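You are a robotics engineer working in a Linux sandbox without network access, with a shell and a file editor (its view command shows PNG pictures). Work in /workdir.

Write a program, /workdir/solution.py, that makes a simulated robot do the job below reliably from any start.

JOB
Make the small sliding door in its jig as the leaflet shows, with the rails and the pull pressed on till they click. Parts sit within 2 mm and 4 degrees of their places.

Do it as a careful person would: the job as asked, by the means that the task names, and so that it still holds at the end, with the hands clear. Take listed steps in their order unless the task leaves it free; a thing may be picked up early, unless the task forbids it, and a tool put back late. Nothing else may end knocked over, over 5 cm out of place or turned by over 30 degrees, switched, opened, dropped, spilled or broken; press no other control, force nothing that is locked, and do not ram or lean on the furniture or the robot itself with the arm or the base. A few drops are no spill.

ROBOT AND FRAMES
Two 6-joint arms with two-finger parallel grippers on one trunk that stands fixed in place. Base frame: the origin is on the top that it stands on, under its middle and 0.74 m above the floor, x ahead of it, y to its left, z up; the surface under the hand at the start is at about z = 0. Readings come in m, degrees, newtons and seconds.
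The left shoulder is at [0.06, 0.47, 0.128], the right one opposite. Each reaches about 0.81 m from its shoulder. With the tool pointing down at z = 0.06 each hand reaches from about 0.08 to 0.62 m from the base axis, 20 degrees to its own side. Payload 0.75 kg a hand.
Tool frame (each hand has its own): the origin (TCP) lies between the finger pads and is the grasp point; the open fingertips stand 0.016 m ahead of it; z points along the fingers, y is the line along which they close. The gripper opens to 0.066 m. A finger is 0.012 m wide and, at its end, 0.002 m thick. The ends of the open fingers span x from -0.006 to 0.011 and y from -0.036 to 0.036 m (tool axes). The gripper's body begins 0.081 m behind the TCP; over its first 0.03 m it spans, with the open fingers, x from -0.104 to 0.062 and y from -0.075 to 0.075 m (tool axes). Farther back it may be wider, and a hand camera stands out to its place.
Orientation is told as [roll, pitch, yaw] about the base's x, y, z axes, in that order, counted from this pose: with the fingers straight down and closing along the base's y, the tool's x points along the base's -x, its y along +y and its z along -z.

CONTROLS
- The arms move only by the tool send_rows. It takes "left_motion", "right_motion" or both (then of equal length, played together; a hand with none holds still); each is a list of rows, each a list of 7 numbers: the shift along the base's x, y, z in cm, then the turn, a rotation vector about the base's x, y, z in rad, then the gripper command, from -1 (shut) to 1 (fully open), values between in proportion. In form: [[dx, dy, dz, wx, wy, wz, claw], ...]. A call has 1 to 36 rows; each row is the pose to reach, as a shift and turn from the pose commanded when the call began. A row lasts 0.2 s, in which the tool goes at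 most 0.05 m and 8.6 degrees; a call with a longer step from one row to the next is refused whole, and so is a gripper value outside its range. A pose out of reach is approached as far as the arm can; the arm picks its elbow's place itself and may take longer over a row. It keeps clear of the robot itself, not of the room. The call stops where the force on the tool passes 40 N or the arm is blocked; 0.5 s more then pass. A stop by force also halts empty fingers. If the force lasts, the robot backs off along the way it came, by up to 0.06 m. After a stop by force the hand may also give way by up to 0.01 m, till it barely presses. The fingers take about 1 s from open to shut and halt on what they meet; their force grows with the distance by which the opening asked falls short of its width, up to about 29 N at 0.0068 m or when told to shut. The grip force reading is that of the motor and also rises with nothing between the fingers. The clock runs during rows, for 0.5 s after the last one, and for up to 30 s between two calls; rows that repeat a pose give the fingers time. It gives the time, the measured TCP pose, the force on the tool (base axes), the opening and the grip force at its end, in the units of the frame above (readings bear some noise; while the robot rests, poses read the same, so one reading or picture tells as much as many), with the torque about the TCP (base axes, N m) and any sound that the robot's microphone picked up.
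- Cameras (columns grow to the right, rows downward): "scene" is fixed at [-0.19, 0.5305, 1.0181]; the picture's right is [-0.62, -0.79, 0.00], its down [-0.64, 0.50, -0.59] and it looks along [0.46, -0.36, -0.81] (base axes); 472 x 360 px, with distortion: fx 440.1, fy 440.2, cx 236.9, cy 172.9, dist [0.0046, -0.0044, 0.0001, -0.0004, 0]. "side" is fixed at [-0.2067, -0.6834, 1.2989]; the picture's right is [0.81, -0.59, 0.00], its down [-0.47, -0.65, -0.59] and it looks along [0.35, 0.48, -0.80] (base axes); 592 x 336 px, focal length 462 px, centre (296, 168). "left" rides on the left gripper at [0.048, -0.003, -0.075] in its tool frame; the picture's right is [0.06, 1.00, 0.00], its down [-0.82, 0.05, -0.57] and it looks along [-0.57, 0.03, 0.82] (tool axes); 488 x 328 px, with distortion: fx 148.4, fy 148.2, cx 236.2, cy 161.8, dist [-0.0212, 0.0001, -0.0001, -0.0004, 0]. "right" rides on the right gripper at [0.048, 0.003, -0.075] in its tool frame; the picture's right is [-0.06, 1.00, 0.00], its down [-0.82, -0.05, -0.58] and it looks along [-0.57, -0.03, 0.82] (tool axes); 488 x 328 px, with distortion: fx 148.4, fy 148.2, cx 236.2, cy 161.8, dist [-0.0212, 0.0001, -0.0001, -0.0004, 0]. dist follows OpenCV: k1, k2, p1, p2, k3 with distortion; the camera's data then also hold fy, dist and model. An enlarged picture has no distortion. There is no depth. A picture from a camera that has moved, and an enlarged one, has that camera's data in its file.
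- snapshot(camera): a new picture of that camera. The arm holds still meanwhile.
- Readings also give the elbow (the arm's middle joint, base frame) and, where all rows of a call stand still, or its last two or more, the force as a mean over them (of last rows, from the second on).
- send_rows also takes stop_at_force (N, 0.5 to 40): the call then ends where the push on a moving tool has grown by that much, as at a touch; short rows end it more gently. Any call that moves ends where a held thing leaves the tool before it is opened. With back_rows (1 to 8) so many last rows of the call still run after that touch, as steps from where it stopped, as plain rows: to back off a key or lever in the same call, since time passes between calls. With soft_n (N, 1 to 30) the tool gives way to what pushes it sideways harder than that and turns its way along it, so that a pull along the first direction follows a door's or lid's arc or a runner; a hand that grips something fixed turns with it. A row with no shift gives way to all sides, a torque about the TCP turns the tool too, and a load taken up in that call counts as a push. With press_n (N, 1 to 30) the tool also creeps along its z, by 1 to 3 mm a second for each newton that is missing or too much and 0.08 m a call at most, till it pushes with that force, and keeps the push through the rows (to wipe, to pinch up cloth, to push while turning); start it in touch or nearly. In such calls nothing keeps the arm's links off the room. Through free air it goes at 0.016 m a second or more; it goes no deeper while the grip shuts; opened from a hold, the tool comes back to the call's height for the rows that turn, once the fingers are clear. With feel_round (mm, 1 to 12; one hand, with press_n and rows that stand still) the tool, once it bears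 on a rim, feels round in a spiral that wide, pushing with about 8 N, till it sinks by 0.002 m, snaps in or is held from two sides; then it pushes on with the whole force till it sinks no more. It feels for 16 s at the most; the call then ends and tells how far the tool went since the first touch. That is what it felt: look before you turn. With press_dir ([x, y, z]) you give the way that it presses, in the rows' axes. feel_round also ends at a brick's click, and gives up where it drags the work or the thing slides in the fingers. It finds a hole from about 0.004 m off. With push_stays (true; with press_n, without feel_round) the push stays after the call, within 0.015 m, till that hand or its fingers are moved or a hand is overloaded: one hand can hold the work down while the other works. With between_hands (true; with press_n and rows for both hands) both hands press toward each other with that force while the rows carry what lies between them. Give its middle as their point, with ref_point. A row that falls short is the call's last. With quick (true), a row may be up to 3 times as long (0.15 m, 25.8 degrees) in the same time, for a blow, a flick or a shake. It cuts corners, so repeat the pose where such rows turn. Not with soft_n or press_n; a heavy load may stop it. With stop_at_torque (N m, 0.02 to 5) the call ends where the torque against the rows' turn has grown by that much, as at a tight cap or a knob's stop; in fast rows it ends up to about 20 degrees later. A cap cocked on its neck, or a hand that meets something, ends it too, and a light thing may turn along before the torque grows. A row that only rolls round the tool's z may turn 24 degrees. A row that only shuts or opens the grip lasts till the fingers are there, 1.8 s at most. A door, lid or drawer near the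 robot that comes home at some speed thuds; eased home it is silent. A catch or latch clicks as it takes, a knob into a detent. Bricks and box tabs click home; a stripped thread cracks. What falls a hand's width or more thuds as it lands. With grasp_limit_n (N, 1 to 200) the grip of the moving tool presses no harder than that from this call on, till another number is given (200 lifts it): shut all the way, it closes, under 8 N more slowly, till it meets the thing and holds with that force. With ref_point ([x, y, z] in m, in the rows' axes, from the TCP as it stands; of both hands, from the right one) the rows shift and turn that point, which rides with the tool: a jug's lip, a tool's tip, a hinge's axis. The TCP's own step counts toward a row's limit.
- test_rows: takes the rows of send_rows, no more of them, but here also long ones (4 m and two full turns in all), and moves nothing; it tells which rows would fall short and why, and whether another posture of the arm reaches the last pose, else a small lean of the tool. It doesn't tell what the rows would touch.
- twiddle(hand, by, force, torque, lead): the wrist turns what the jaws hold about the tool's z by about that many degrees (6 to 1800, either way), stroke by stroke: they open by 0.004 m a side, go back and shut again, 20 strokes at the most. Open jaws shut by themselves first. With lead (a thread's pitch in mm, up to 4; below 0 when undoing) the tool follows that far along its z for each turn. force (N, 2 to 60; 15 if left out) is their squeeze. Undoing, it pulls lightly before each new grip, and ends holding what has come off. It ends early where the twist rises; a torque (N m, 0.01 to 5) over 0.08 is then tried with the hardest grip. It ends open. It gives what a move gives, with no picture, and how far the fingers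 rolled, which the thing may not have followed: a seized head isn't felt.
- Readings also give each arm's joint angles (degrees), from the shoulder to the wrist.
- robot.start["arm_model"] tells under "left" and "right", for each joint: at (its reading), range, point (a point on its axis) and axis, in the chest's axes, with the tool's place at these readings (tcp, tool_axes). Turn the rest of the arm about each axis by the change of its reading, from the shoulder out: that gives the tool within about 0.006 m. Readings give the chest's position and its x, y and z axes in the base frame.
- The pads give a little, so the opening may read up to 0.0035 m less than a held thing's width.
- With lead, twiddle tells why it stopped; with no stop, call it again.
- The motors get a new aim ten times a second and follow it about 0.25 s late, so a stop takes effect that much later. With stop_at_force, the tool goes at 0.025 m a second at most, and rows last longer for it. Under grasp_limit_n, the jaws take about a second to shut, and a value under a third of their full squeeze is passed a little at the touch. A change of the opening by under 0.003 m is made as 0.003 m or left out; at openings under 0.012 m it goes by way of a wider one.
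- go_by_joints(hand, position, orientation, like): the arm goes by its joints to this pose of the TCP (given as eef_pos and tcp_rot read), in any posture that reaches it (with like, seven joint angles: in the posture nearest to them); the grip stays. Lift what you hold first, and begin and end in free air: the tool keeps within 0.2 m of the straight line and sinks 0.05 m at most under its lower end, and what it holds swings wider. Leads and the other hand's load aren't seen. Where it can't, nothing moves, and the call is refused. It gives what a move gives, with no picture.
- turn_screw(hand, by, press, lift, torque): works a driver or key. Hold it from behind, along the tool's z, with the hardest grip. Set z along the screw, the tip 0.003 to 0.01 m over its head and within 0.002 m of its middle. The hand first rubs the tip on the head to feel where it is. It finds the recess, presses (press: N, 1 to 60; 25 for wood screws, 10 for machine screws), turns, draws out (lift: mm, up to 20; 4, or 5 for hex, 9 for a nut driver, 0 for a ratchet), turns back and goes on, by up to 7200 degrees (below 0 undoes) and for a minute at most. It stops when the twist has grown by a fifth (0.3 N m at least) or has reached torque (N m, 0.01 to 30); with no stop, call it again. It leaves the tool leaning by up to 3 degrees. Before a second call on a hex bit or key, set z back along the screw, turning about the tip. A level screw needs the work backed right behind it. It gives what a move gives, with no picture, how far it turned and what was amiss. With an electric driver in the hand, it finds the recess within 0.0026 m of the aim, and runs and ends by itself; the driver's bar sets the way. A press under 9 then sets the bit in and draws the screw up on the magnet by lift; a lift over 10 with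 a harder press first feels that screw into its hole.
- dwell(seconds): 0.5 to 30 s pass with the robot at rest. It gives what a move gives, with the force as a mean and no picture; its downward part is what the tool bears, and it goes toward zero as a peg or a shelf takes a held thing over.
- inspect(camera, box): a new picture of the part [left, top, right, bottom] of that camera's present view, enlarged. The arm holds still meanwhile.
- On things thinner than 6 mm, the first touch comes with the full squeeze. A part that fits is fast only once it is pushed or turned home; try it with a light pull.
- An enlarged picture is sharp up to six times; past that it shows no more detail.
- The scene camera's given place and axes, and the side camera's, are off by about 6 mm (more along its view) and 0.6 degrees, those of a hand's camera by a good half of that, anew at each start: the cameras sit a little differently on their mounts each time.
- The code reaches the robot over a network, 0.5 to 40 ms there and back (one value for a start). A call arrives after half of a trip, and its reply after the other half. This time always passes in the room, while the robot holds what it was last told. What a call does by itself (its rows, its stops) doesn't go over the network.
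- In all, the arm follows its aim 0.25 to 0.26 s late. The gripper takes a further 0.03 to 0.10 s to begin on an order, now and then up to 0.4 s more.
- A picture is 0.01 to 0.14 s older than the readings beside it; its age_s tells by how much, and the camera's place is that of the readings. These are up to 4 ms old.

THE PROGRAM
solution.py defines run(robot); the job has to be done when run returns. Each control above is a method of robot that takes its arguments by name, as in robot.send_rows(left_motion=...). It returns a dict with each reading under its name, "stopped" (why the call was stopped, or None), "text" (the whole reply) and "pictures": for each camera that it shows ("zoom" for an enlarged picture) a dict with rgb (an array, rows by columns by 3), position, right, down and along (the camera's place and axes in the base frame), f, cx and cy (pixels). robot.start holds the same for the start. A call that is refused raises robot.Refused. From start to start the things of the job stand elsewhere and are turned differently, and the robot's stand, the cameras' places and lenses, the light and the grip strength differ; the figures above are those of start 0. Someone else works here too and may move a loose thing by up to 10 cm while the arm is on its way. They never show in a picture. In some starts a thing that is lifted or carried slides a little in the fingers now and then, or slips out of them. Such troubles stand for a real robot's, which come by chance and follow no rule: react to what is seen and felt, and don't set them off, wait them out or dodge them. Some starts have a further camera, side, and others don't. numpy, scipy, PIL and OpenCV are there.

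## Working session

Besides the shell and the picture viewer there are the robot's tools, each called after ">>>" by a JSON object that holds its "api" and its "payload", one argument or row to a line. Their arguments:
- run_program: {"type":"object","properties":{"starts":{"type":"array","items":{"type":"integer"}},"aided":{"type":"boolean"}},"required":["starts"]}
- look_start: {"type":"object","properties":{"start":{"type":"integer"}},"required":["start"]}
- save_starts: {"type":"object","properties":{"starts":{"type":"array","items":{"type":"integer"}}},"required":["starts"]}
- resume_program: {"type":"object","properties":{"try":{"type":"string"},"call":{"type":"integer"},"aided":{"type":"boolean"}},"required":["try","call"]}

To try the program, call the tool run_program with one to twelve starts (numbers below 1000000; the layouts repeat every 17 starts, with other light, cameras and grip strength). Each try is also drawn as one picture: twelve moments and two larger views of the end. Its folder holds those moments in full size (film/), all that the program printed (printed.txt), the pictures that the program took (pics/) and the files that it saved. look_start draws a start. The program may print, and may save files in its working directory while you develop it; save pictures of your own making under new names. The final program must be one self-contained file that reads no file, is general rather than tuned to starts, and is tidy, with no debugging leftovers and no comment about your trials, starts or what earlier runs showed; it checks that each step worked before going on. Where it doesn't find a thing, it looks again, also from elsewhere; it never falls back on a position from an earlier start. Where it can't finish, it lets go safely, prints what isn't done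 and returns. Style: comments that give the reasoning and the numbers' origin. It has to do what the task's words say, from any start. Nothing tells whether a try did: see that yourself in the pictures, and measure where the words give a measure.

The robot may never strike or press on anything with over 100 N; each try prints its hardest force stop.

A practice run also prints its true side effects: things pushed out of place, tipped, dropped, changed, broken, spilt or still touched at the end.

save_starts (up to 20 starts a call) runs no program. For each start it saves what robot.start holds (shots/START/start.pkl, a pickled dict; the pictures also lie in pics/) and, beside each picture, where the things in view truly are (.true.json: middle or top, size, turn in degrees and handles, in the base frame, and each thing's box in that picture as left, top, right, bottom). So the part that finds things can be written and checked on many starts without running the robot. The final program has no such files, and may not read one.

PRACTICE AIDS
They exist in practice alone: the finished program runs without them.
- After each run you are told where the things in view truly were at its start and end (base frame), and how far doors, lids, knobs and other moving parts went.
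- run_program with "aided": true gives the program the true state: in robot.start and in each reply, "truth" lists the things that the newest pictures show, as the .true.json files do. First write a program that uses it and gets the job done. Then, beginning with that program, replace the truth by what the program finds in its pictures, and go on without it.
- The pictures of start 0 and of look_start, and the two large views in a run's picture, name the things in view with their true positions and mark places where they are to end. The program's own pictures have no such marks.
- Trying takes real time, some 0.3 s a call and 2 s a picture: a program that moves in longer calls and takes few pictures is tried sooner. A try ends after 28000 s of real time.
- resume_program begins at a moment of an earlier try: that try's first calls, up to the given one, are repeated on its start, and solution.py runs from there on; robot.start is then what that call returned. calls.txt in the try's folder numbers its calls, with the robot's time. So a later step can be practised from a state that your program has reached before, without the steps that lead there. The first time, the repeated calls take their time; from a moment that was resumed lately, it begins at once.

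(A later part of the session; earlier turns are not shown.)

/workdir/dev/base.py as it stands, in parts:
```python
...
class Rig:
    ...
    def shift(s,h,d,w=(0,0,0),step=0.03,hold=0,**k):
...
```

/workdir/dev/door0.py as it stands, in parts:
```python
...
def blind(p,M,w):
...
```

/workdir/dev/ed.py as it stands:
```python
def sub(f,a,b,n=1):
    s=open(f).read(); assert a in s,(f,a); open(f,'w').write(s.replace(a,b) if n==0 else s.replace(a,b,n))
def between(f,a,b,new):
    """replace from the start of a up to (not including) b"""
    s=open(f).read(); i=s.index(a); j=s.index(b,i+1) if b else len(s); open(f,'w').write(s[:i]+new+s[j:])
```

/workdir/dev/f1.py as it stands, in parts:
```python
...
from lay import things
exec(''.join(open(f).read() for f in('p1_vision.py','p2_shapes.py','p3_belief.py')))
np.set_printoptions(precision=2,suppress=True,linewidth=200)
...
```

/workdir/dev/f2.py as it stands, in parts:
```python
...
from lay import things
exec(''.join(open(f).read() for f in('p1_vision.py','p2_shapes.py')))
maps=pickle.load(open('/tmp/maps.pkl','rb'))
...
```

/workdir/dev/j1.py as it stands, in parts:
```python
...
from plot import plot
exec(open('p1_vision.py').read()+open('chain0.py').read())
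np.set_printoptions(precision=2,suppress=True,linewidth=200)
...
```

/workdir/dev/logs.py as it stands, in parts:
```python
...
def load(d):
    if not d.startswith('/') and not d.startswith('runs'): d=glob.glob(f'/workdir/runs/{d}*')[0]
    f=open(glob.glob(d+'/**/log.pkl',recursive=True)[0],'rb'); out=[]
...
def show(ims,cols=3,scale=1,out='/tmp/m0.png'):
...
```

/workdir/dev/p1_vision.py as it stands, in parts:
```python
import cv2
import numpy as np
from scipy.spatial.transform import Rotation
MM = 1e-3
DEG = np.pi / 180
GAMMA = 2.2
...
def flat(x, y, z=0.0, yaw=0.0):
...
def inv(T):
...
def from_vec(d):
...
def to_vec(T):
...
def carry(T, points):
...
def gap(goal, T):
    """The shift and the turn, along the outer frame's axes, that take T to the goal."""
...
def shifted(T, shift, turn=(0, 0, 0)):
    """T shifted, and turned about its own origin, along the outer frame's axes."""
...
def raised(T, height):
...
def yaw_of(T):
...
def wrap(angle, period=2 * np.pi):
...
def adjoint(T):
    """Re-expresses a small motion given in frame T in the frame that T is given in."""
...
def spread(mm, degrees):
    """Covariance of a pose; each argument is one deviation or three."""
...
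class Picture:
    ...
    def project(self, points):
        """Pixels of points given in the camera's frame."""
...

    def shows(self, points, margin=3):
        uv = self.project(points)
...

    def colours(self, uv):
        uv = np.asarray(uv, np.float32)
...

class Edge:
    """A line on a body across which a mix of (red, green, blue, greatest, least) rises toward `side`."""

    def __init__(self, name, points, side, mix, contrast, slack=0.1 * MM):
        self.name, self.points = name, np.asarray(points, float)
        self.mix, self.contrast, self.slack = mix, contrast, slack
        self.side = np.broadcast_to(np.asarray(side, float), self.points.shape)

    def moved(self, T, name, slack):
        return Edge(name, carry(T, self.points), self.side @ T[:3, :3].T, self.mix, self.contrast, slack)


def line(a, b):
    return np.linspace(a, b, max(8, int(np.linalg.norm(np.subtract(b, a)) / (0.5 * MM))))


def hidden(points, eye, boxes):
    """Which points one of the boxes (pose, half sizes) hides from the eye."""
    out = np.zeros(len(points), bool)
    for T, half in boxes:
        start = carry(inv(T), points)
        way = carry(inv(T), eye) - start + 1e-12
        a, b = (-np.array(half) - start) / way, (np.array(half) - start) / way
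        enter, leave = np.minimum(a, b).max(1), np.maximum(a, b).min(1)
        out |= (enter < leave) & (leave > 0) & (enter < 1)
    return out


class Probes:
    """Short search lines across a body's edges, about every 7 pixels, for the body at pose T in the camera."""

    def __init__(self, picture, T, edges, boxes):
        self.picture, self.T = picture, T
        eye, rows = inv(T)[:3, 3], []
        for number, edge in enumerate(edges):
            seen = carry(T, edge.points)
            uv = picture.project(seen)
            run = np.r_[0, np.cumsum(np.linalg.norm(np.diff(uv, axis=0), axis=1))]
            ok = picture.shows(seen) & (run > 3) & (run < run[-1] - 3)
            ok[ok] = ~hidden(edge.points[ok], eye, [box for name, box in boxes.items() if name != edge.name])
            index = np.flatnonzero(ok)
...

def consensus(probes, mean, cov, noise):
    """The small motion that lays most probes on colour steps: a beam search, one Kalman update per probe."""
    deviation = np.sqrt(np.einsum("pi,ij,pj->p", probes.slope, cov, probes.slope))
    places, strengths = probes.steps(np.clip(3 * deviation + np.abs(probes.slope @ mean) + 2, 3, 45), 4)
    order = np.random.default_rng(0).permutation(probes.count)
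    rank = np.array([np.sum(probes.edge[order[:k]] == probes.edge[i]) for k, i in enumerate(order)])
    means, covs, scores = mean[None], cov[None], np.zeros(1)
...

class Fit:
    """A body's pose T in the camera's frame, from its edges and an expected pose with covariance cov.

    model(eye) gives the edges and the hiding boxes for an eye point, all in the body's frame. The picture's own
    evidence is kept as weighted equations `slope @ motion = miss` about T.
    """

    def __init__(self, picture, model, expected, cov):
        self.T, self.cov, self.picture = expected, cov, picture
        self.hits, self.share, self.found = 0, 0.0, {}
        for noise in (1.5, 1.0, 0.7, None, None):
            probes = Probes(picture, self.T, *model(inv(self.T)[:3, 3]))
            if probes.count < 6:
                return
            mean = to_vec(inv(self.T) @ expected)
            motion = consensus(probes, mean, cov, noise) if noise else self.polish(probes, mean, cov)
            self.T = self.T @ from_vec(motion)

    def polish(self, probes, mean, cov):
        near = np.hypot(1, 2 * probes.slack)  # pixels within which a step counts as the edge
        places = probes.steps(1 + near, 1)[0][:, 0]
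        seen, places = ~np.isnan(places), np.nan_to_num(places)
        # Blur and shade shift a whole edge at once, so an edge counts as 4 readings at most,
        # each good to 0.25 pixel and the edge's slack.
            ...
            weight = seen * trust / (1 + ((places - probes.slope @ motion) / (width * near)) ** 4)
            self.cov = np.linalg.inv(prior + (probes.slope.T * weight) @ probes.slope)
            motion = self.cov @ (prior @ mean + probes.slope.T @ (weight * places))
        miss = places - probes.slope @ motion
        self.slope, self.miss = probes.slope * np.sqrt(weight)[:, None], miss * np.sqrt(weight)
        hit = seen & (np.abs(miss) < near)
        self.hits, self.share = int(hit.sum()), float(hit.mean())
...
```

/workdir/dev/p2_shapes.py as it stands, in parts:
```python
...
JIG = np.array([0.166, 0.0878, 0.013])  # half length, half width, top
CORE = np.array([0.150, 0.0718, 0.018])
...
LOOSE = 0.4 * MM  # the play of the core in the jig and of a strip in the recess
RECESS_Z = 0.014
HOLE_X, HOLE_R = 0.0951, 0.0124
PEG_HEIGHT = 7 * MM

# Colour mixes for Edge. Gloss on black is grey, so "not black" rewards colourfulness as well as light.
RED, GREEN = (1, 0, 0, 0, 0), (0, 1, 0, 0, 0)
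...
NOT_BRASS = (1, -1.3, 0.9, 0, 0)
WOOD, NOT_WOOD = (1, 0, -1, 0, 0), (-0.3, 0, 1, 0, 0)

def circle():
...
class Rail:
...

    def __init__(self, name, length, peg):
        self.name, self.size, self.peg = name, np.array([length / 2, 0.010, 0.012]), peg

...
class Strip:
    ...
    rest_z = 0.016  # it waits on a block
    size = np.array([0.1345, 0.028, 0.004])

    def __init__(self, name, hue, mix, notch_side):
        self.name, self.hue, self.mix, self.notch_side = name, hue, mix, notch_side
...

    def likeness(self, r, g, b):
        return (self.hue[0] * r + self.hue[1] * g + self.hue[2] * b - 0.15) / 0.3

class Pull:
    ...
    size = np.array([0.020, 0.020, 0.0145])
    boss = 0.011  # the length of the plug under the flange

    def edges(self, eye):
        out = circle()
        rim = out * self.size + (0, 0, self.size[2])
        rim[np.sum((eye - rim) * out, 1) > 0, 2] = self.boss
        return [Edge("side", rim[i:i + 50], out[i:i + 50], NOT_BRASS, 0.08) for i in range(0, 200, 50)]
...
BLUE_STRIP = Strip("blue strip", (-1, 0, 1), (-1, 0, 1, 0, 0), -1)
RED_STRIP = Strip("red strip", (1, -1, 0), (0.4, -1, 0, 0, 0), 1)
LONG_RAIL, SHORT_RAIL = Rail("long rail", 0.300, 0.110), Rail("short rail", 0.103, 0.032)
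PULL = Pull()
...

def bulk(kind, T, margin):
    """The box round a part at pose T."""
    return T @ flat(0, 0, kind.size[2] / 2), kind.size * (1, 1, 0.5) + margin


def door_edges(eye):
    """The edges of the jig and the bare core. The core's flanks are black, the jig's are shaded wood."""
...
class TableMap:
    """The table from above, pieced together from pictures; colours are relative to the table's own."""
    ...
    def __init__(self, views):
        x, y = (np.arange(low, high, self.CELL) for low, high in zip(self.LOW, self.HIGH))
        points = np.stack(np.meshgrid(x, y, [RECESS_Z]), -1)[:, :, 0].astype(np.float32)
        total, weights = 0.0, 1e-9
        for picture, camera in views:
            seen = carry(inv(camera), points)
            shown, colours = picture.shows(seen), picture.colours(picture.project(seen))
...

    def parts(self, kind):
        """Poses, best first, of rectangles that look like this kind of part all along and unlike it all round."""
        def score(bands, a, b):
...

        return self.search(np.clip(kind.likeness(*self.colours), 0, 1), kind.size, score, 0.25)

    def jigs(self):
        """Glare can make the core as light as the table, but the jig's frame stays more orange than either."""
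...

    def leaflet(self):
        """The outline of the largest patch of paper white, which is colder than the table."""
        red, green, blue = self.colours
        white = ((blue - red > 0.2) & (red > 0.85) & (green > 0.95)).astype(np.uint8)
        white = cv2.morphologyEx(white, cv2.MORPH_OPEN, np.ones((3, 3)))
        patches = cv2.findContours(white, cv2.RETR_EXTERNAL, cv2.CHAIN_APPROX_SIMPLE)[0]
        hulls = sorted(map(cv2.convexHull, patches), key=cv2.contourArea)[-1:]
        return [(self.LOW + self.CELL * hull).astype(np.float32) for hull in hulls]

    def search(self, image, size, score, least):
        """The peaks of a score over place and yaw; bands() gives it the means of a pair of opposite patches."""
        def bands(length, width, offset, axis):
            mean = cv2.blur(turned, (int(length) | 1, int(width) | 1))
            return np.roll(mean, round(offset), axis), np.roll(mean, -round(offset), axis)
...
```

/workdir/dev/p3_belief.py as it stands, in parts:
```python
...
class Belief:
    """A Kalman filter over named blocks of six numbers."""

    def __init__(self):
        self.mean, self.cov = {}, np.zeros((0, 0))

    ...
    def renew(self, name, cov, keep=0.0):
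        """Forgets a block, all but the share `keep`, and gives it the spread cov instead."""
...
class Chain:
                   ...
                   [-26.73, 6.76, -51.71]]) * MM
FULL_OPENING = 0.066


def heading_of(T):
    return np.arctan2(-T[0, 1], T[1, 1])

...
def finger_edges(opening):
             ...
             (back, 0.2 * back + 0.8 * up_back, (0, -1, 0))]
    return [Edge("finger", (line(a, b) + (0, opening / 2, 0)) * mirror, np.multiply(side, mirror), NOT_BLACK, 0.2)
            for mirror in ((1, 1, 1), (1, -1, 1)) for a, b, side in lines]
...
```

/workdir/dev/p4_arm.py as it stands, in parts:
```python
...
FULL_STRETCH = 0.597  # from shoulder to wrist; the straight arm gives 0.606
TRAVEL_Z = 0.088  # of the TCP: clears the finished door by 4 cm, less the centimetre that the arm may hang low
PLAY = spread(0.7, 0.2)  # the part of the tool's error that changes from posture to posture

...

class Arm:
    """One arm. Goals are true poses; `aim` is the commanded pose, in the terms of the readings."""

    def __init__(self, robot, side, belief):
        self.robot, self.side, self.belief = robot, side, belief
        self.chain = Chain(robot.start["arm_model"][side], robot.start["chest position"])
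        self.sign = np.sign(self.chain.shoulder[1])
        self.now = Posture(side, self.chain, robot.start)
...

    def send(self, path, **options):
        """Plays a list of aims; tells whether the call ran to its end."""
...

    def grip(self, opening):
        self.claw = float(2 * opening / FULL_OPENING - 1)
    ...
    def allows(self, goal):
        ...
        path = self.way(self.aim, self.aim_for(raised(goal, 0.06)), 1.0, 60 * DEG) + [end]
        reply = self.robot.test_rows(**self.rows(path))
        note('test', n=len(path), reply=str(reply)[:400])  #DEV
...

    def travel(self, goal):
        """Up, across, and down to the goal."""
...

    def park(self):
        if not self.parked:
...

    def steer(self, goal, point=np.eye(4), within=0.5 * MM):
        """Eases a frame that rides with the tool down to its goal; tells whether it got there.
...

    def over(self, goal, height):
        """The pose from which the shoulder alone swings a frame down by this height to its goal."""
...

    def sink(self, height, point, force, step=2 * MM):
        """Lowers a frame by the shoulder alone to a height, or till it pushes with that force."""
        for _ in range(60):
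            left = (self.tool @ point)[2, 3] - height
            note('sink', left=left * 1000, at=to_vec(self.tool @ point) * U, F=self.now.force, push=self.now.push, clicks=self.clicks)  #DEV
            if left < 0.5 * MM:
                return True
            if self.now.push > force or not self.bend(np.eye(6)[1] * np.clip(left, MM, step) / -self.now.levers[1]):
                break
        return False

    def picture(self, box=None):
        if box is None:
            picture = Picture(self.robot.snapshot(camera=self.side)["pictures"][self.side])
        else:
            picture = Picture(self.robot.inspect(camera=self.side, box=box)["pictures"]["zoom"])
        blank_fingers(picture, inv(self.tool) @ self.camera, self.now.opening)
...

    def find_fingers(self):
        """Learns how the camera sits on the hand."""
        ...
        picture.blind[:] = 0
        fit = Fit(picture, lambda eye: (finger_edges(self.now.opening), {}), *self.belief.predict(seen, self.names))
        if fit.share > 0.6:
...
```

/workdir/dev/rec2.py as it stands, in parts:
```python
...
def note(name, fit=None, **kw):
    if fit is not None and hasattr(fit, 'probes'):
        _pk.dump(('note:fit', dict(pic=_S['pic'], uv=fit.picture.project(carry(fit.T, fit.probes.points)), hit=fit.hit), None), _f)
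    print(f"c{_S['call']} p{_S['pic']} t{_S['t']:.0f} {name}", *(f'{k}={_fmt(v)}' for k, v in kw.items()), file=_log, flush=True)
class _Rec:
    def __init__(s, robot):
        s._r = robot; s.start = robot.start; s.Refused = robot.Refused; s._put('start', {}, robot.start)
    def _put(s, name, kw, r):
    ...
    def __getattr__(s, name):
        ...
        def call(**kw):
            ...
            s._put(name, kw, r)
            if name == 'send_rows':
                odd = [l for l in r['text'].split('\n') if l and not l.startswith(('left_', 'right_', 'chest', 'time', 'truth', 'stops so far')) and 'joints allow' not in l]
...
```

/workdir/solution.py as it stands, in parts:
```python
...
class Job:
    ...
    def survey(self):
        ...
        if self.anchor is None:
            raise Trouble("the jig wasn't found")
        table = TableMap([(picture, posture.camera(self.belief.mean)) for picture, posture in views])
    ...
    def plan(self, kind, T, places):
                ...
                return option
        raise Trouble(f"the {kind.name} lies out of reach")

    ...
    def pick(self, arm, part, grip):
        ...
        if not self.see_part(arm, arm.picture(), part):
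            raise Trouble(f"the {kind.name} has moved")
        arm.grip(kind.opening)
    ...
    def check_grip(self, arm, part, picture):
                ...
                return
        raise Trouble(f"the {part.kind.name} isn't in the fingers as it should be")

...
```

```bash
cd /workdir/dev; python - <<'E'
from ed import *
f='p1_vision.py'
between(f,"class Edge:","def consensus(",'''class Edge:
    """A line on a body across which a mix of (red, green, blue, greatest, least) rises toward `side`.

    Of two mixes either may show it. `slack` is how far the real line may lie from this one.
    """

    def __init__(self, name, points, side, mix, contrast, slack=0.1 * MM):
        self.name, self.points, self.contrast, self.slack = name, np.asarray(points, float), contrast, slack
        self.side = np.broadcast_to(np.asarray(side, float), self.points.shape)
        self.mix = np.broadcast_to(mix, (2, 5))

    def moved(self, T, name, slack):
        return Edge(name, carry(T, self.points), self.side @ T[:3, :3].T, self.mix, self.contrast, slack)


def line(a, b):
    return np.linspace(a, b, max(8, int(np.linalg.norm(np.subtract(b, a)) / (0.5 * MM))))


def hidden(points, eye, boxes):
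    """Which points one of the boxes (pose, half sizes, as backdrop too) hides from the eye."""
    out = np.zeros(len(points), bool)
    for T, half, as_backdrop in boxes:
        start = carry(inv(T), points)
        way = carry(inv(T), eye) - start + 1e-12
        a, b = (-half - start) / way, (half - start) / way
        enter, leave = np.minimum(a, b).max(1), np.maximum(a, b).min(1)
        out |= (enter < leave) & (enter < 1) & ((leave > 0) | as_backdrop)
    return out


class Probes:
    """Short search lines across a body's edges, about every 7 pixels, for the body at pose T in the camera.

    The pictures share one viewpoint; each stretch of an edge is probed in the first one that shows it.
    """

    def __init__(self, pictures, T, edges, boxes):
        self.pictures, rows = pictures, []
        for number, edge in enumerate(edges):
            seen = carry(T, edge.points)
            left = ~hidden(edge.points, inv(T)[:3, 3], [box for name, box in boxes.items() if name != edge.name])
            for source, picture in enumerate(pictures):
                uv, shown = picture.project(seen), left & picture.shows(seen)
                run = np.r_[0, np.cumsum(np.linalg.norm(np.diff(uv, axis=0), axis=1))]
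                index = np.flatnonzero(shown & (run > 3) & (run < run[-1] - 3))  # corners are blurred
                index = index[np.unique(run[index] // 7, return_index=True)[1]]
                rows += [(source, number, edge.points[i], edge.side[i], uv[i + 1] - uv[i - 1]) for i in index]
                left &= ~shown
        self.count = len(rows)
        if not rows:
            return
        rows.sort(key=lambda row: row[0])
        self.source, number, self.points, side, along = (np.array(column) for column in zip(*rows))
        self.stretch = number * len(pictures) + self.source
        self.names, self.mix, self.contrast, slack = (np.array([getattr(edges[i], key) for i in number])
                                                      for key in ("name", "mix", "contrast", "slack"))
        self.slack = slack * np.array([p.f[0] for p in pictures])[self.source] / carry(T, self.points)[:, 2]
        self.uv = self.each(Picture.project, carry(T, self.points))
        self.along = along / np.linalg.norm(along, axis=1, keepdims=True)
        self.normal = self.along @ np.array([[0.0, 1], [-1, 0]])
        self.normal *= np.where(self.offsets(T, 1e-4 * side) < 0, -1, 1)[:, None]
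        self.slope = np.stack([self.offsets(T @ from_vec(1e-5 * d)) * 1e5 for d in np.eye(6)], 1)

    def each(self, method, values):
        return np.concatenate([method(self.pictures[n], values[self.source == n]) for n in np.unique(self.source)])

    def offsets(self, T, shift=0.0):
        return np.sum((self.each(Picture.project, carry(T, self.points + shift)) - self.uv) * self.normal, 1)

    def steps(self, reach, most):
        """Offsets (pixels; nan for none) of the strongest fitting colour steps within reach of each probe."""
        across = np.arange(-np.ceil(reach.max()) - 2, np.ceil(reach.max()) + 2.1, 0.5)
        uv = self.uv[:, None] + across[:, None] * self.normal[:, None]
        rgb = np.mean([self.each(Picture.colours, uv + s * self.along[:, None]) for s in (-2, -1, 0, 1, 2)], 0)
        light = rgb.max(2, keepdims=True)
        rgb = np.dstack([rgb, light, rgb.min(2)])
        value = np.einsum("pak,pmk->pam", rgb, self.mix)
        strength = ((value[:, 4:] - value[:, :-4]) / (np.maximum(light[:, 4:], light[:, :-4]) + 25))[:, 1:-1]
        # The lens blurs light, not pixel values, so a step is placed on the values with the gamma taken out.
        linear = np.einsum("pak,pmk->pam", np.maximum(rgb, 0) ** GAMMA, self.mix)
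        rise = linear[:, 4:] - linear[:, :-4]
        left, mid, right = rise[:, :-2], rise[:, 1:-1], rise[:, 2:]
        place = across[3:-3, None] + 0.25 * (right - left) / np.maximum(2 * mid - left - right, 1e-6)
        fits = (mid >= left) & (mid > right) & (strength > self.contrast[:, None, None])
        fits &= (np.abs(place) <= reach[:, None, None]) & self.each(Picture.open_at, uv[:, 3:-3])[..., None]
        strength, place = (strength * fits).reshape(self.count, -1), place.reshape(self.count, -1)
        best = np.argsort(-strength, 1)[:, :most]
        strength, place = np.take_along_axis(strength, best, 1), np.take_along_axis(place, best, 1)
        return np.where(strength > 0, place, np.nan), strength


''')
between(f,"    def shows(self","    def colours(",'''    def open_at(self, uv):
        col, row = np.moveaxis(np.clip(np.rint(uv), 0, self.size - 1).astype(int), -1, 0)
        return self.blind[row, col] == 0

    def shows(self, points):
        uv = self.project(points)
        return (points[..., 2] > 0.01) & np.all((uv >= 3) & (uv <= self.size - 4), -1) & self.open_at(uv)

''')
sub(f,"+ 2, 3, 45), 4)","+ 2, 3, 60), 6)")
sub(f,"probes.edge","probes.stretch",0)
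between(f,"class Fit:","    def polish(",'''class Fit:
    """A body's pose T in the camera's frame, from its edges and an expected pose with covariance cov.

    model(eye) gives the edges and the hiding boxes for an eye point, all in the body's frame. The pictures' own
    evidence is kept as weighted equations `slope @ motion = miss` about T.
    """

    def __init__(self, pictures, model, expected, cov):
        self.T, self.hit, self.names = expected, np.zeros(1, bool), np.array([""])
        for noise in (1.5, 1.0, 0.7, None, None):
            probes = Probes(pictures, self.T, *model(inv(self.T)[:3, 3]))
            if probes.count < 8:
                return
            mean = to_vec(inv(self.T) @ expected)
            motion = consensus(probes, mean, cov, noise) if noise else self.polish(probes, mean, cov)
            self.T = self.T @ from_vec(motion)

    def share(self, name=None):
        """The share of the probes, or of those on the edges of that name, that found their edge."""
        hit = self.hit if name is None else self.hit[self.names == name]
        return hit.sum() / max(len(hit), 1)

''')
sub(f,'''            self.cov = np.linalg.inv(prior + (probes.slope.T * weight) @ probes.slope)
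            motion = self.cov @ (prior @ mean + probes.slope.T @ (weight * places))''','''            motion = np.linalg.solve(prior + (probes.slope.T * weight) @ probes.slope,
                                     prior @ mean + probes.slope.T @ (weight * places))''')
between(f,"        hit = seen & (np.abs(miss) < near)",None,'''        self.hit, self.names = seen & (np.abs(miss) < near), probes.names
        self.probes = probes  #DEV
        return motion
''')

f='p2_shapes.py'
between(f,"# Colour mixes","WOOD, NOT_WOOD",'''# Colour mixes for Edge. Gloss turns black lacquer grey or even white, so "not black" is lighter or more colourful.
RED, GREEN = (1, 0, 0, 0, 0), (0, 1, 0, 0, 0)
NOT_BLACK = ((0, 0, 0, 1, -0.5), (0, 0, 0, 0.9, -1))
NOT_BRASS = ((1, -1.3, 0.9, 0, 0), (-0.25, 0, 1, 0, 0))
''')
sub(f,'''        rim = out * self.size + (0, 0, self.size[2])
        rim[np.sum((eye - rim) * out, 1) > 0, 2] = self.boss''','''        rim = out * self.size + (0, 0, self.boss)
        rim[np.sum((eye - rim) * out, 1) < 0, 2] += 1.8 * MM  # the far outline is where the flange's bevel begins''')
sub(f,'''    def likeness(self, r, g, b):
        return (self.hue''','''    def lies_reversed(self, pictures, T):
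        """Whether the strip, seen at T, has more of its colour at the notch than at the spot opposite."""
        notch = circle() * 0.005 * (1.4, 0.8, 0) + (HOLE_X, self.notch_side * 0.0225, self.size[2])
        hues = []
        for spot in carry(T, notch), carry(T, notch * (-1, -1, 1)):
            picture = max(pictures, key=lambda picture: picture.shows(spot).sum())
            colours = picture.colours(picture.project(spot))
            hues.append(np.percentile(colours @ self.hue / (colours.max(1) + 25), 75))
        note('notch', hues=hues)  #DEV
        return hues[0] > hues[1]

    def likeness(self, r, g, b):
        return (self.hue''')
sub(f,'''def bulk(kind, T, margin):
    """The box round a part at pose T."""
    return T @ flat(0, 0, kind.size[2] / 2), kind.size * (1, 1, 0.5) + margin
''','''def bulk(kind, T, margin, as_backdrop=False):
    """The box round a part at pose T."""
    return T @ flat(0, 0, kind.size[2] / 2), kind.size * (1, 1, 0.5) + margin, as_backdrop


def corners(kind):
    return kind.size * [(-1, -1, 0), (-1, 1, 0), (1, -1, 0), (1, 1, 0)]
''')
sub(f,'''    def parts(self, kind):
        """Poses, best first, of rectangles that look like this kind of part all along and unlike it all round."""''','''    def parts(self, kind, fitted):
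        """Poses, best first, of rectangles that look like this kind of part all along and unlike it all round."""''')
sub(f,'''        return self.search(np.clip(kind.likeness(*self.colours), 0, 1), kind.size, score, 0.25)''','''        image = np.clip(kind.likeness(*self.colours), 0, 1)
        for other, T in fitted:
            if type(other) is type(kind):
                image[np.all(np.abs(carry(inv(T), self.points)) < other.size + 0.008, -1)] = 0
        return self.search(image, kind.size, score, 0.25)''')
sub(f,"        points = np.stack(np.meshgrid","        self.points = np.stack(np.meshgrid")
sub(f,"carry(inv(camera), points)","carry(inv(camera), self.points)")
between(f,"    def leaflet(self):","    def search(",'''    def leaflet(self):
        """The pose of the leaflet's lower edge, x pointing behind it: there the table gives way to colder paper."""
        def score(bands, a, b):
            return np.abs(np.subtract(*bands(2 * a, 7, 4, 0)))

        red, _, blue = self.colours
        paper = np.clip((blue / (red + 0.01) - 1.08) / 0.12, 0, 1)
        paper *= np.clip((self.HIGH[0] - self.points[..., 0]) / 0.1, 0, 1)  # the map's border is no such edge
        self.paper = paper  #DEV
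        found = self.search(paper, np.array([LEAFLET[1] / 2, 0.02]), score, 0.25)[:1]
        return [flat(*T[:3, 3], wrap(yaw_of(T) + np.pi / 2, np.pi)) for _, T in found]

''')
sub(f,"PEG_HEIGHT = 7 * MM\n","PEG_HEIGHT = 7 * MM\nLEAFLET = np.array([0.195, 0.42, 0.265])  # depth, width and height of its easel, which tips over at a touch\n")
sub(f,'''    def __init__(self, name, length, peg):
        self.name, self.size, self.peg = name, np.array([length / 2, 0.010, 0.012]), peg''','''    def __init__(self, name, length, travel):
        self.name, self.size, self.travel = name, np.array([length / 2, 0.010, 0.012]), travel''')
sub(f,'''Rail("long rail", 0.300, 0.110), Rail("short rail", 0.103, 0.032)''','''Rail("long rail", 0.300, PEG_HEIGHT), Rail("short rail", 0.103, 0.012)''')
sub(f,"    size = np.array([0.1345, 0.028, 0.004])\n","    size = np.array([0.1345, 0.028, 0.004])\n    travel = 0.004\n")
sub(f,"    boss = 0.011  #","    travel = boss = 0.011  #")

f='p4_arm.py'
between(f,"TRAVEL_Z =","PLAY =",'''TRAVEL_Z = 0.08  # of the TCP: a held part then clears the finished door by 3 cm, less what the arm hangs low
''')
sub(f,'''class Arm:
''','''class Obstacles:
    """What stands taller than the parts: the robot's mast and bases, the leaflet, and the walls round the table."""

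    def __init__(self, bases):
        self.bases, self.leaflets = bases, []

    def room(self, tools, balls):
        """For each tool pose, the least gap to the balls (x, y, z, radius) that ride with the tool."""
        points = np.array([carry(T, balls[:, :3]) for T in tools])
        x, y, z = np.moveaxis(points, -1, 0)
        gaps = [np.hypot(x, y) - np.where(z < 0.08, 0.05, 0.03), 0.73 - x, 0.73 - np.abs(y)]
        gaps += [np.hypot(x - base[0], y - base[1]) - 0.085 for base in self.bases]
        for T in self.leaflets:
            x, y, z = np.moveaxis(carry(inv(T), points), -1, 0)
            before_face = z * np.sin(25 * DEG) - x * np.cos(25 * DEG)  # it leans back by more than that
            gaps.append(np.max([before_face, np.abs(y) - LEAFLET[1] / 2, z - LEAFLET[2]], 0))
        return np.min(np.min(gaps, 0) - balls[:, 3], -1)


class Arm:
''')
sub(f,'''    def __init__(self, robot, side, belief):
        self.robot, self.side, self.belief = robot, side, belief
        self.chain = Chain(robot.start["arm_model"][side], robot.start["chest position"])
''','''    def __init__(self, robot, side, belief, obstacles):
        self.robot, self.side, self.belief, self.obstacles = robot, side, belief, obstacles
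        self.chain = Chain(robot.start["arm_model"][side], robot.start["chest position"])
        obstacles.bases.append(self.chain.shoulder)
        self.load = None
''')
sub(f,'''    def __init__(self, bases):
        self.bases, self.leaflets = bases, []''','''    def __init__(self):
        self.bases, self.leaflets = [], []''')
between(f,"    def send(self","    def grip(",'''    def call(self, control, **arguments):
        try:
            reply = getattr(self.robot, control)(**arguments)
        except self.robot.Refused as refusal:
            raise Trouble(f"the robot refused {control}: {refusal}")
        self.clicks += any(sound in str(reply.get("heard")) for sound in ("snap", "click"))
        return reply

    def send(self, path, **options):
        """Plays a list of aims; tells whether the call ran to its end."""
        reply = self.call("send_rows", **self.rows(path), **options)
        before, self.now = self.now, Posture(self.side, self.chain, reply)
        # After a stop, a row out of reach or a search by feel, the robot counts on from where the tool is.
        self.aim = self.now.read if reply["stopped"] or options or "out of reach" in reply["text"] else path[-1]
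        self.parked = False
        travel = np.linalg.norm(self.now.angles - before.angles)
        self.belief.renew((self.side, "play"), PLAY, keep=np.exp(-travel / (60 * DEG)))
        if self.load and self.now.opening < self.load.kind.size[1]:
            name, self.load = self.load.kind.name, None
            raise Trouble(f"the {name} slipped out of the fingers")
        return not reply["stopped"]

''')
sub(f,"self.robot.test_rows(**self.rows(path))",'self.call("test_rows", **self.rows(path))')
between(f,"    def travel(self","    def park(",'''    def risk(self, route):
        """Grows steeply as the hand or its load comes within 5 cm of something along a route, a little with length."""
        balls = HAND_BALLS
        if self.load:
            outline = np.concatenate([corners(self.load.kind) * (share, 1, 1) for share in (1 / 3, 1)])
            balls = np.r_[balls, np.c_[carry(self.load.held, outline), np.zeros(8)]]
        tools = [T for start, end in zip(route, route[1:]) for T in self.way(start, end, 0.03, 10 * DEG)]
        return np.sum((np.maximum(0.05 - self.obstacles.room(tools, balls), 0) / 0.02) ** 4) + 0.03 * len(tools)

    def travel(self, goal):
        """Up, across and down to the goal; across by way of the free middle of the table if that is safer."""
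        self.rise()
        start, end = self.tool, self.reachable(raised(goal, max(0, TRAVEL_Z - goal[2, 3])))
        routes = [[start, end]]
        if self.risk(routes[0]) > 1:
            for x, y in itertools.product((0.22, 0.29, 0.36), (0.05, 0.15, 0.25, 0.35, 0.45)):
                via = np.array([x, y * self.sign, max(start[2, 3], end[2, 3])])
                unturned, turned = (shifted(T, via - T[:3, 3]) for T in (start, end))
                routes += [[start, *middle, end] for middle in ([unturned], [turned], [unturned, turned])]
        route = min(routes, key=self.risk)
        if len(routes) > 1: note('route', straight=self.risk(routes[0]), best=self.risk(route), via=[T[:3, 3] * 1000 for T in route])  #DEV
        for T in route[1:]:
            self.move(T)
        if goal[2, 3] < TRAVEL_Z:
            self.move(goal, step=0.01)

''')
between(f,"    def steer(self","    def over(",'''    def steer(self, goal, point=np.eye(4), within=2 * MM):
        """Eases a frame that rides with the tool down to its goal; tells whether it got there without a touch.

        The joints stick until the aim is some millimetres ahead, so each step adds a share of what is missing.
        """
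        limit = np.repeat([3 * MM, DEG], 3)
        for steps in range(50):
            miss = gap(goal, self.tool @ point)
            aside = np.linalg.norm(miss * (1, 1, 0, 0.1, 0.1, 0.1))
            note('steer', miss=miss * U, push=self.now.push, lag=gap(self.now.read, self.aim) * U)  #DEV
            if aside < within * max(1, steps / 15) and miss[2] > -0.6 * MM:
                return True
            step = np.clip(miss * (0.7, 0.7, 0.5, 0.4, 0.4, 0.6), -limit, limit)
            if self.now.push > TOUCH or not self.nudge(step, point):
                break
        return False

''')
sub(f,'''    def sink(self, height, point, force, step=2 * MM):
        """Lowers a frame by the shoulder alone to a height, or till it pushes with that force."""
''','''    def sink(self, height, point, force=TOUCH):
        """Lowers a frame by the shoulder alone to a height, or till it pushes with that force or something clicks."""
        clicks = self.clicks
''')
sub(f,'''            if left < 0.5 * MM:
                return True
            if self.now.push > force or not self.bend(np.eye(6)[1] * np.clip(left, MM, step) / -self.now.levers[1]):
                break
        return False
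''','''            if left < 0.5 * MM or self.clicks > clicks or self.now.push > force:
                return
            if not self.dip(np.clip(left, MM, 2 * MM)):
                return

    def ease(self):
        """Takes the push off, so that the hand doesn't jump when it lets go."""
        for _ in range(20):
            if self.now.push > 4:
                self.dip(-2 * MM)

    def dip(self, depth):
        return self.bend(np.eye(6)[1] * depth / -self.now.levers[1])
''')
sub(f,"PLAY = spread(","TOUCH = 8  # N of downward push; the joints' friction alone reads as up to 5\nPLAY = spread(")
sub(f,'''self.robot.snapshot(camera=self.side)''','''self.call("snapshot", camera=self.side)''')
sub(f,'''self.robot.inspect(camera=self.side, box=box)''','''self.call("inspect", camera=self.side, box=box)''')
sub(f,'''    def find_fingers(self):''','''    def pictures(self):
        """The band behind and before the fingers at twice the size, and the whole view."""
        return [self.picture(box) for box in ([114, 0, 358, 164], [114, 150, 358, 314], None)]

    def find_fingers(self):''')
between(f,"        fit = Fit(picture, lambda eye: (finger_edges",None,'''        fit = Fit([picture], lambda eye: (finger_edges(self.now.opening), {}), *self.belief.predict(seen, self.names))
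        if fit.share() > 0.6:
            self.belief.update(seen, self.names, fit)
''')
f='p3_belief.py'
sub(f,"FULL_OPENING = 0.066\n",'''FULL_OPENING = 0.066
# Balls (x, y, z, radius) that cover the fingers, the gripper's body and the camera.
HAND_BALLS = np.array([[0, -30, -40, 30], [0, 30, -40, 30], [0, -55, -95, 30], [0, 55, -95, 30], [-80, 0, -100, 30],
                       [35, 0, -90, 30]]) * MM
''')
sub(f,"np.multiply(side, mirror), NOT_BLACK, 0.2)","np.multiply(side, mirror), NOT_BLACK[0], 0.2)")
sub('p1_vision.py',"import cv2\n","import itertools\nfrom collections import namedtuple\n\nimport cv2\n")
f='rec2.py'
between(f,"    if fit is not None","    print(f\"c{",'''    if fit is not None and hasattr(fit, 'probes'):
        p = fit.probes; uv = p.each(Picture.project, carry(fit.T, p.points))
        for n in np.unique(p.source):
            _pk.dump(('note:fit', dict(pic=_S['pic'] - len(p.pictures) + 1 + n, uv=uv[p.source == n], hit=fit.hit[p.source == n]), None), _f)
        kw['found'] = {str(n): (int(fit.hit[fit.names == n].sum()), int((fit.names == n).sum())) for n in set(fit.names)}
''')
sub(f,"            if name == 'send_rows':","            if r.get('truth') and name == 'snapshot': _S['truth'] = r['truth']\n            if name != 'send_rows' and r.get('heard'): note('HEARD', what=r['heard'], by=name)\n            if name == 'send_rows':")
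E
cat > p5_job.py <<'E'


# ---------------------------------------------------------------- the job

STEPS = [(BLUE_STRIP, [flat(0, 0.0282, RECESS_Z)]),
         (RED_STRIP, [flat(0, -0.0282, RECESS_Z)]),
         (LONG_RAIL, [flat(0, y, CORE[2]) for y in (-0.0618, 0.0618)]),
         (SHORT_RAIL, [flat(x, 0, CORE[2], np.pi / 2) for x in (-0.140, 0.140)]),
         (PULL, [flat(HOLE_X, 0, CORE[2] - PULL.boss)])]
OVERVIEWS = [(0.25, 0.08, 0.30, 0, 0), (0.30, 0.15, 0.28, 90, 0), (0.32, 0.50, 0.30, 90, 0), (0.24, 0.30, 0.27, 0, 18),
             (0.30, 0.30, 0.30, 0, -20)]

Plan = namedtuple("Plan", "cost arm grip goal direct")


class Part:
    def __init__(self, belief, kind, T, cov):
        self.belief, self.kind = belief, kind
        self.rest(T, cov)

    def rest(self, T, cov, holder=None):
        self.anchor, self.holder = T, holder
        self.belief.renew("part", self.about_grip(cov))

    def about_grip(self, cov):
        """A held part turns about the fingertips, a lying one about its middle."""
        lever = adjoint(pose(carry(inv(self.anchor), TIP))) if self.holder else np.eye(6)
        return lever @ cov @ lever.T

    def where(self, mean):
        T = self.anchor @ from_vec(mean["part"])
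        return self.holder.now.tool(mean) @ T if self.holder else T

    @property
    def pose(self):
        return self.where(self.belief.mean)

    @property
    def held(self):
        return self.anchor @ from_vec(self.belief.mean["part"])


class Job:
    def __init__(self, robot):
        self.belief, self.obstacles = Belief(), Obstacles()
        self.arms = [Arm(robot, side, self.belief, self.obstacles) for side in ("right", "left")]
        self.anchor, self.table, self.fitted = None, None, []
        self.setbacks, self.origin, self.variety = 0, None, np.random.default_rng(0)

    def door_at(self, mean):
        return self.anchor @ from_vec(mean["door"])

    @property
    def door(self):
        return self.door_at(self.belief.mean)

    def use(self, arm):
        for other in self.arms:
            if other is not arm:
                other.park()

    # ---- seeing

    def see(self, arm, pictures, where, model, share, surprise):
        def seen(mean):
            return inv(arm.now.camera(mean)) @ where(mean)

        def fitted():
            expected, cov = self.belief.predict(seen, names)
            return Fit(pictures, model, expected, 2 * cov)

        names = arm.names + [name for name in ("door", "part") if name in self.belief.mean]
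        fit, before = fitted(), self.belief.cov.copy()
        first = fit.share()  #DEV
        if fit.share() < 0.88:
            self.belief.loosen(*surprise)
            other = fitted()
            if other.share() > max(share, fit.share() + 0.1):
                fit = other
            else:
                self.belief.cov = before
        note('fit', fit=fit, what=where.__name__, good=fit.share() >= share and first == fit.share(), share=(first, fit.share()), d=to_vec(inv(seen(self.belief.mean)) @ fit.T) * U)  #DEV
        if fit.share() < share:
            return None
        self.belief.update(seen, names, fit)
        return fit

    def see_door(self, arm, pictures, part=None):
        def model(eye):
            edges, boxes = door_edges(eye), {}
            for number, (kind, place) in enumerate(self.fitted):
                boxes[str(number)] = bulk(kind, place, MM)
                for edge in kind.edges(carry(inv(place), eye)):
                    edge = edge.moved(place, str(number), 0.2 * MM if isinstance(kind, Rail) else LOOSE)
                    middle = edge.points.mean(0)
                    if middle[2] > CORE[2] + MM or np.all(np.abs(middle[:2]) < CORE[:2] - MM):
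                        edges.append(edge)
            if part:
                boxes["part"] = bulk(part.kind, inv(self.door) @ part.pose, 1.5 * MM)
            return edges, boxes

        return self.see(arm, pictures, self.door_at, model, 0.45, ((arm.side, "play"), spread(3, 1)))

    def see_part(self, arm, pictures, part):
        def model(eye):
            rails = [bulk(kind, inv(part.pose) @ self.door @ place, MM, isinstance(part.kind, Rail))
                     for kind, place in self.fitted if isinstance(kind, Rail)]
            return part.kind.edges(eye), dict(enumerate(rails))

        surprise = spread([5, 0.5, 4], [2, 7, 0.5]) if part.holder else spread([8, 8, 1], [2, 1, 3])
        return self.see(arm, pictures, part.where, model, 0.55, ("part", part.about_grip(surprise)))

    def find_door(self, arm, picture):
        for _, T in TableMap([(picture, arm.camera)]).jigs()[:2]:
            fits = [Fit([picture], lambda eye: (door_edges(eye), {}), inv(arm.camera) @ T @ flat(0, 0, 0, turn),
                        spread([6, 6, 12], 3)) for turn in (0, np.pi)]
            fit = max(fits, key=lambda fit: fit.share("hole"))
            if fit.share() > 0.45 and fit.hit.sum() > 50 and fit.share("hole") > 0.5:
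                T = arm.camera @ fit.T
                self.anchor = flat(*T[:2, 3], 0, yaw_of(T))
                self.belief.renew("door", spread([50, 50, 0], [0, 0, 10]))
                self.belief.update(lambda mean: inv(arm.now.camera(mean)) @ self.door_at(mean), arm.names + ["door"], fit)
                return

    def survey(self):
        views = []
        for arm in self.arms:
            self.use(arm)
            for number, (x, y, z, heading, lean) in enumerate(OVERVIEWS):
                arm.travel(hand_pose((x, y * arm.sign, z), -heading * DEG * arm.sign, lean * DEG))
                if number in (0, 3) and self.table is None:
                    arm.find_fingers()
                picture = arm.picture()
                if self.anchor is None:
                    self.find_door(arm, picture)
                else:
                    self.see_door(arm, [picture])
                views.append((picture, arm.now))
        if self.anchor is None:
            raise Trouble("the jig wasn't found")
        self.table = TableMap([(picture, posture.camera(self.belief.mean)) for picture, posture in views])
        self.obstacles.leaflets = self.table.leaflet() or self.obstacles.leaflets
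        note('leaflet', at=[to_vec(T) * U for T in self.obstacles.leaflets], door=to_vec(self.door) * U); keep_map(self.table)  #DEV

    def view(self, arm, part, heading, aside=0.0):
        """Looks at a lying part from above the end that is behind the hand."""
        self.use(arm)
        best = max(0.01, part.kind.size[0] - 0.06)
        poses = [(abs(back - best) / 0.05 + up / 0.05, flat(*part.pose[:3, 3], heading) @ hand_pose((-back, aside, 0.085 + up), 0))
                 for back in best + np.array([0, -0.04, -0.08, 0.04]) for up in (0, 0.04)]
        arm.travel(min(poses, key=lambda p: p[0] + self.strain(arm, arm.reachable(p[1]), FULL_STRETCH))[1])
        pictures = arm.pictures()
        if np.all(np.abs((inv(self.door) @ part.pose)[:2, 3]) < JIG[:2] + 0.03):
            self.see_door(arm, pictures, part)
        fit = self.see_part(arm, pictures, part)
        if not fit or (part.kind.period and fit.share("end") < 0.3):
            raise Trouble(f"the {part.kind.name} isn't where it was seen")
        return pictures, fit.T

    def locate(self, kind, places):
        found = self.table.parts(kind, [(other, self.door @ place) for other, place in self.fitted])
        note('seen', kind=kind.name, at=[np.r_[score * 100, to_vec(T)[[0, 1, 5]] * U[[0, 1, 5]]] for score, T in found])  #DEV
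        found = [raised(T, kind.rest_z) for _, T in found if self.obstacles.room([T], np.zeros((1, 4)))[0] > 0]
        found = [T for T in found if not any(np.linalg.norm((T - gone)[:2, 3]) < 0.02 for gone in self.table.taken)]
        found[:len(places)] = sorted(found[:len(places)], key=lambda T: self.plans(kind, T, places)[0].cost)
        doubt = spread([10, 8, 12], [6, 6, 4]) if self.setbacks else spread([10, 8, 0.3], [0.2, 0.2, 4])
        for T in found:
            plan = self.plans(kind, T, places)[0]
            if plan.cost > 60:
                continue
            part = Part(self.belief, kind, T, doubt)
            try:
                heading = heading_of(T @ plan.grip)
                pictures, seen = self.view(plan.arm, part, heading)
                if isinstance(kind, Strip) and kind.lies_reversed(pictures, seen):
                    part.rest(part.pose @ flat(0, 0, 0, np.pi), doubt)
                    self.see_part(plan.arm, pictures, part)
                if self.setbacks:
                    self.review(plan.arm, part, heading)
            except Trouble:
                continue
            self.table.taken.append(T)
            return part
        raise Trouble(f"no {kind.name} was found within reach")

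    def review(self, arm, part, heading):
        """Two looks from either side also tell how high and how level a part lies."""
        for aside in (-0.035, 0.035):
            self.view(arm, part, heading, aside)
        note('lies', kind=part.kind.name, at=to_vec(inv(self.door) @ part.pose) * U)  #DEV

    def sight(self, arm, part, door=True):
        pictures = arm.pictures()
        self.belief.loosen("part", part.about_grip(spread([0.2, 0.05, 0.2], [0.2, 0.3, 0.05])))
        if not self.see_part(arm, pictures, part):
            raise Trouble(f"the {part.kind.name} isn't in the fingers as it should be")
        if door and not self.see_door(arm, pictures, part):
            raise Trouble("the door can't be made out")

    # ---- planning

    def strain(self, arm, tool, stretch):
        over = [(arm.chain.stretch(tool) - stretch) / 0.02, (abs(arm.chain.roll(tool)) - 140 * DEG) / (20 * DEG),
                (0.025 - self.obstacles.room([tool], HAND_BALLS)[0]) / 0.02]
        return 3 * np.sum(np.maximum(over, 0) ** 3)

    def plans(self, kind, T, places):
        """The ways to bring a part at pose T onto the door, cheapest first."""
        turns = np.arange(0, 2 * np.pi, kind.period or np.pi / 4)
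        headings = np.arange(0, 2 * np.pi, np.pi if kind.period else np.pi / 4)
        best_back = 0.05 if kind is LONG_RAIL else 0
        backs = best_back + np.array([0, -15, 15, -30, 30]) * MM if kind.period else [0]
        between = flat(np.clip(inv(self.door)[0, 3], -0.06, 0.045), 0, CORE[2])
        plans = []
        for arm, heading, back, lean in itertools.product(self.arms, headings, backs, np.array([0, -15, 15, -30, 30]) * DEG):
            grip = flat(0, 0, 0, heading) @ hand_pose((-back, 0, kind.tip_z + 0.005 * abs(lean)), 0, lean)
            cost = self.strain(arm, T @ grip, 0.575) + abs(back - best_back) / 0.03 + abs(lean) / (20 * DEG)
            cost += self.variety.uniform(0, max(0, self.setbacks - 1))
            goals = [(place, True) for place in places if lean == 0 or isinstance(kind, Strip)]
            goals += [] if isinstance(kind, Strip) else [(between, False)]
            for (place, direct), turn in itertools.product(goals, turns if cost < 60 else [0]):
                goal = place @ flat(0, 0, 0, turn)
                tool = self.door @ goal @ grip
                swing = abs(arm.chain.roll(tool) - arm.chain.roll(T @ grip)) + abs(arm.chain.roll(tool))
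                more = self.strain(arm, tool, 0.563) if direct else self.strain(arm, tool, 0.575) + 4
                plans.append(Plan(cost + more + 0.1 * swing, arm, grip, goal, direct))
        return sorted(plans, key=lambda plan: plan.cost)

    # ---- doing

    def pick(self, part, arm, grip):
        kind = part.kind
        self.view(arm, part, heading_of(part.pose @ grip))
        arm.travel(raised(part.pose @ grip, 0.04))
        if not self.see_part(arm, arm.pictures(), part):
            raise Trouble(f"the {kind.name} has moved")
        arm.grip(kind.opening)
        if not arm.steer(raised(part.pose @ grip, 0.016), within=1.5 * MM):
            raise Trouble(f"the hand can't get over the {kind.name}")
        arm.steer(part.pose @ grip, within=4 * MM)
        held = inv(arm.tool) @ part.pose
        along, _, up, _, pitch, _ = to_vec(grip @ held)
        if kind.tip_z - up > kind.size[2] - MM:
            raise Trouble(f"the fingers can't get down beside the {kind.name}")
        arm.ease()
        arm.grip(0)
        note('gripped', w=arm.now.opening, miss=to_vec(grip @ held) * U)  #DEV
        if not -5 * MM < arm.now.opening - 2 * kind.size[1] < 2 * MM:
            raise Trouble(f"the fingers missed the {kind.name}")
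        held = inv(grip) @ pose((along, 0, up), (0, pitch, 0)) if kind.period else shifted(held, (0, -held[1, 3], 0))
        part.rest(held, spread([1, 1, 1], [1, 1, 0.5]), arm)
        arm.load, self.origin = part, arm.tool
        self.see_part(arm, arm.pictures(), part)
        note('held', d=to_vec(grip @ part.held) * U)  #DEV
        arm.rise()
        self.sight(arm, part, door=False)
        note('held', d=to_vec(grip @ part.held) * U)  #DEV

    def off(self, part, goal):
        return to_vec(inv(self.door @ goal) @ part.pose)

    def lower(self, part, arm, touch):
        arm.travel(self.door @ raised(touch, 0.04) @ inv(part.held))
        self.sight(arm, part)
        for _ in range(5):
            if np.linalg.norm(self.off(part, touch) * (1, 1, 0.3, 0.1, 0.1, 0.1)) > 0.007:
                if not arm.steer(arm.over(self.door @ touch, 0.012), part.held):
                    raise Trouble(f"the {part.kind.name} can't be brought over its place")
                arm.sink(touch[2, 3] + 0.006, part.held)
            elif not arm.align(self.door @ touch, part.held, part.kind.size[0] * bool(part.kind.period), 0.5 * MM):
                break
            self.sight(arm, part)
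        note('hover', d=self.off(part, touch) * U)  #DEV
        arm.sink(touch[2, 3], part.held)
        note('touch', d=self.off(part, touch) * U, push=arm.now.push)  #DEV

    def put(self, part, plan):
        kind, arm, clicks = part.kind, plan.arm, plan.arm.clicks
        touch = raised(plan.goal, kind.travel * plan.direct)
        if isinstance(kind, Strip):
            touch = shifted(touch, (0, -0.6 * MM * kind.notch_side, MM - min(0, carry(inv(part.held), TIP)[2])))
        self.lower(part, arm, touch)
        if plan.direct and not isinstance(kind, Strip):
            self.insert(part, arm, plan.goal)
        note('down', d=self.off(part, plan.goal) * U, push=arm.now.push, clicks=arm.clicks)  #DEV
        part.rest(self.door @ raised(plan.goal, MM), spread(2, [3, 1.5, 1]))
        self.release(arm)
        return arm.clicks > clicks

    def insert(self, part, arm, goal):
        clicks = arm.clicks
        depth = goal[2, 3] + (0.005 if part.kind is PULL else -0.01)
        arm.sink(depth, part.held, 12)
        note('light', d=self.off(part, goal) * U, push=arm.now.push, clicks=arm.clicks)  #DEV
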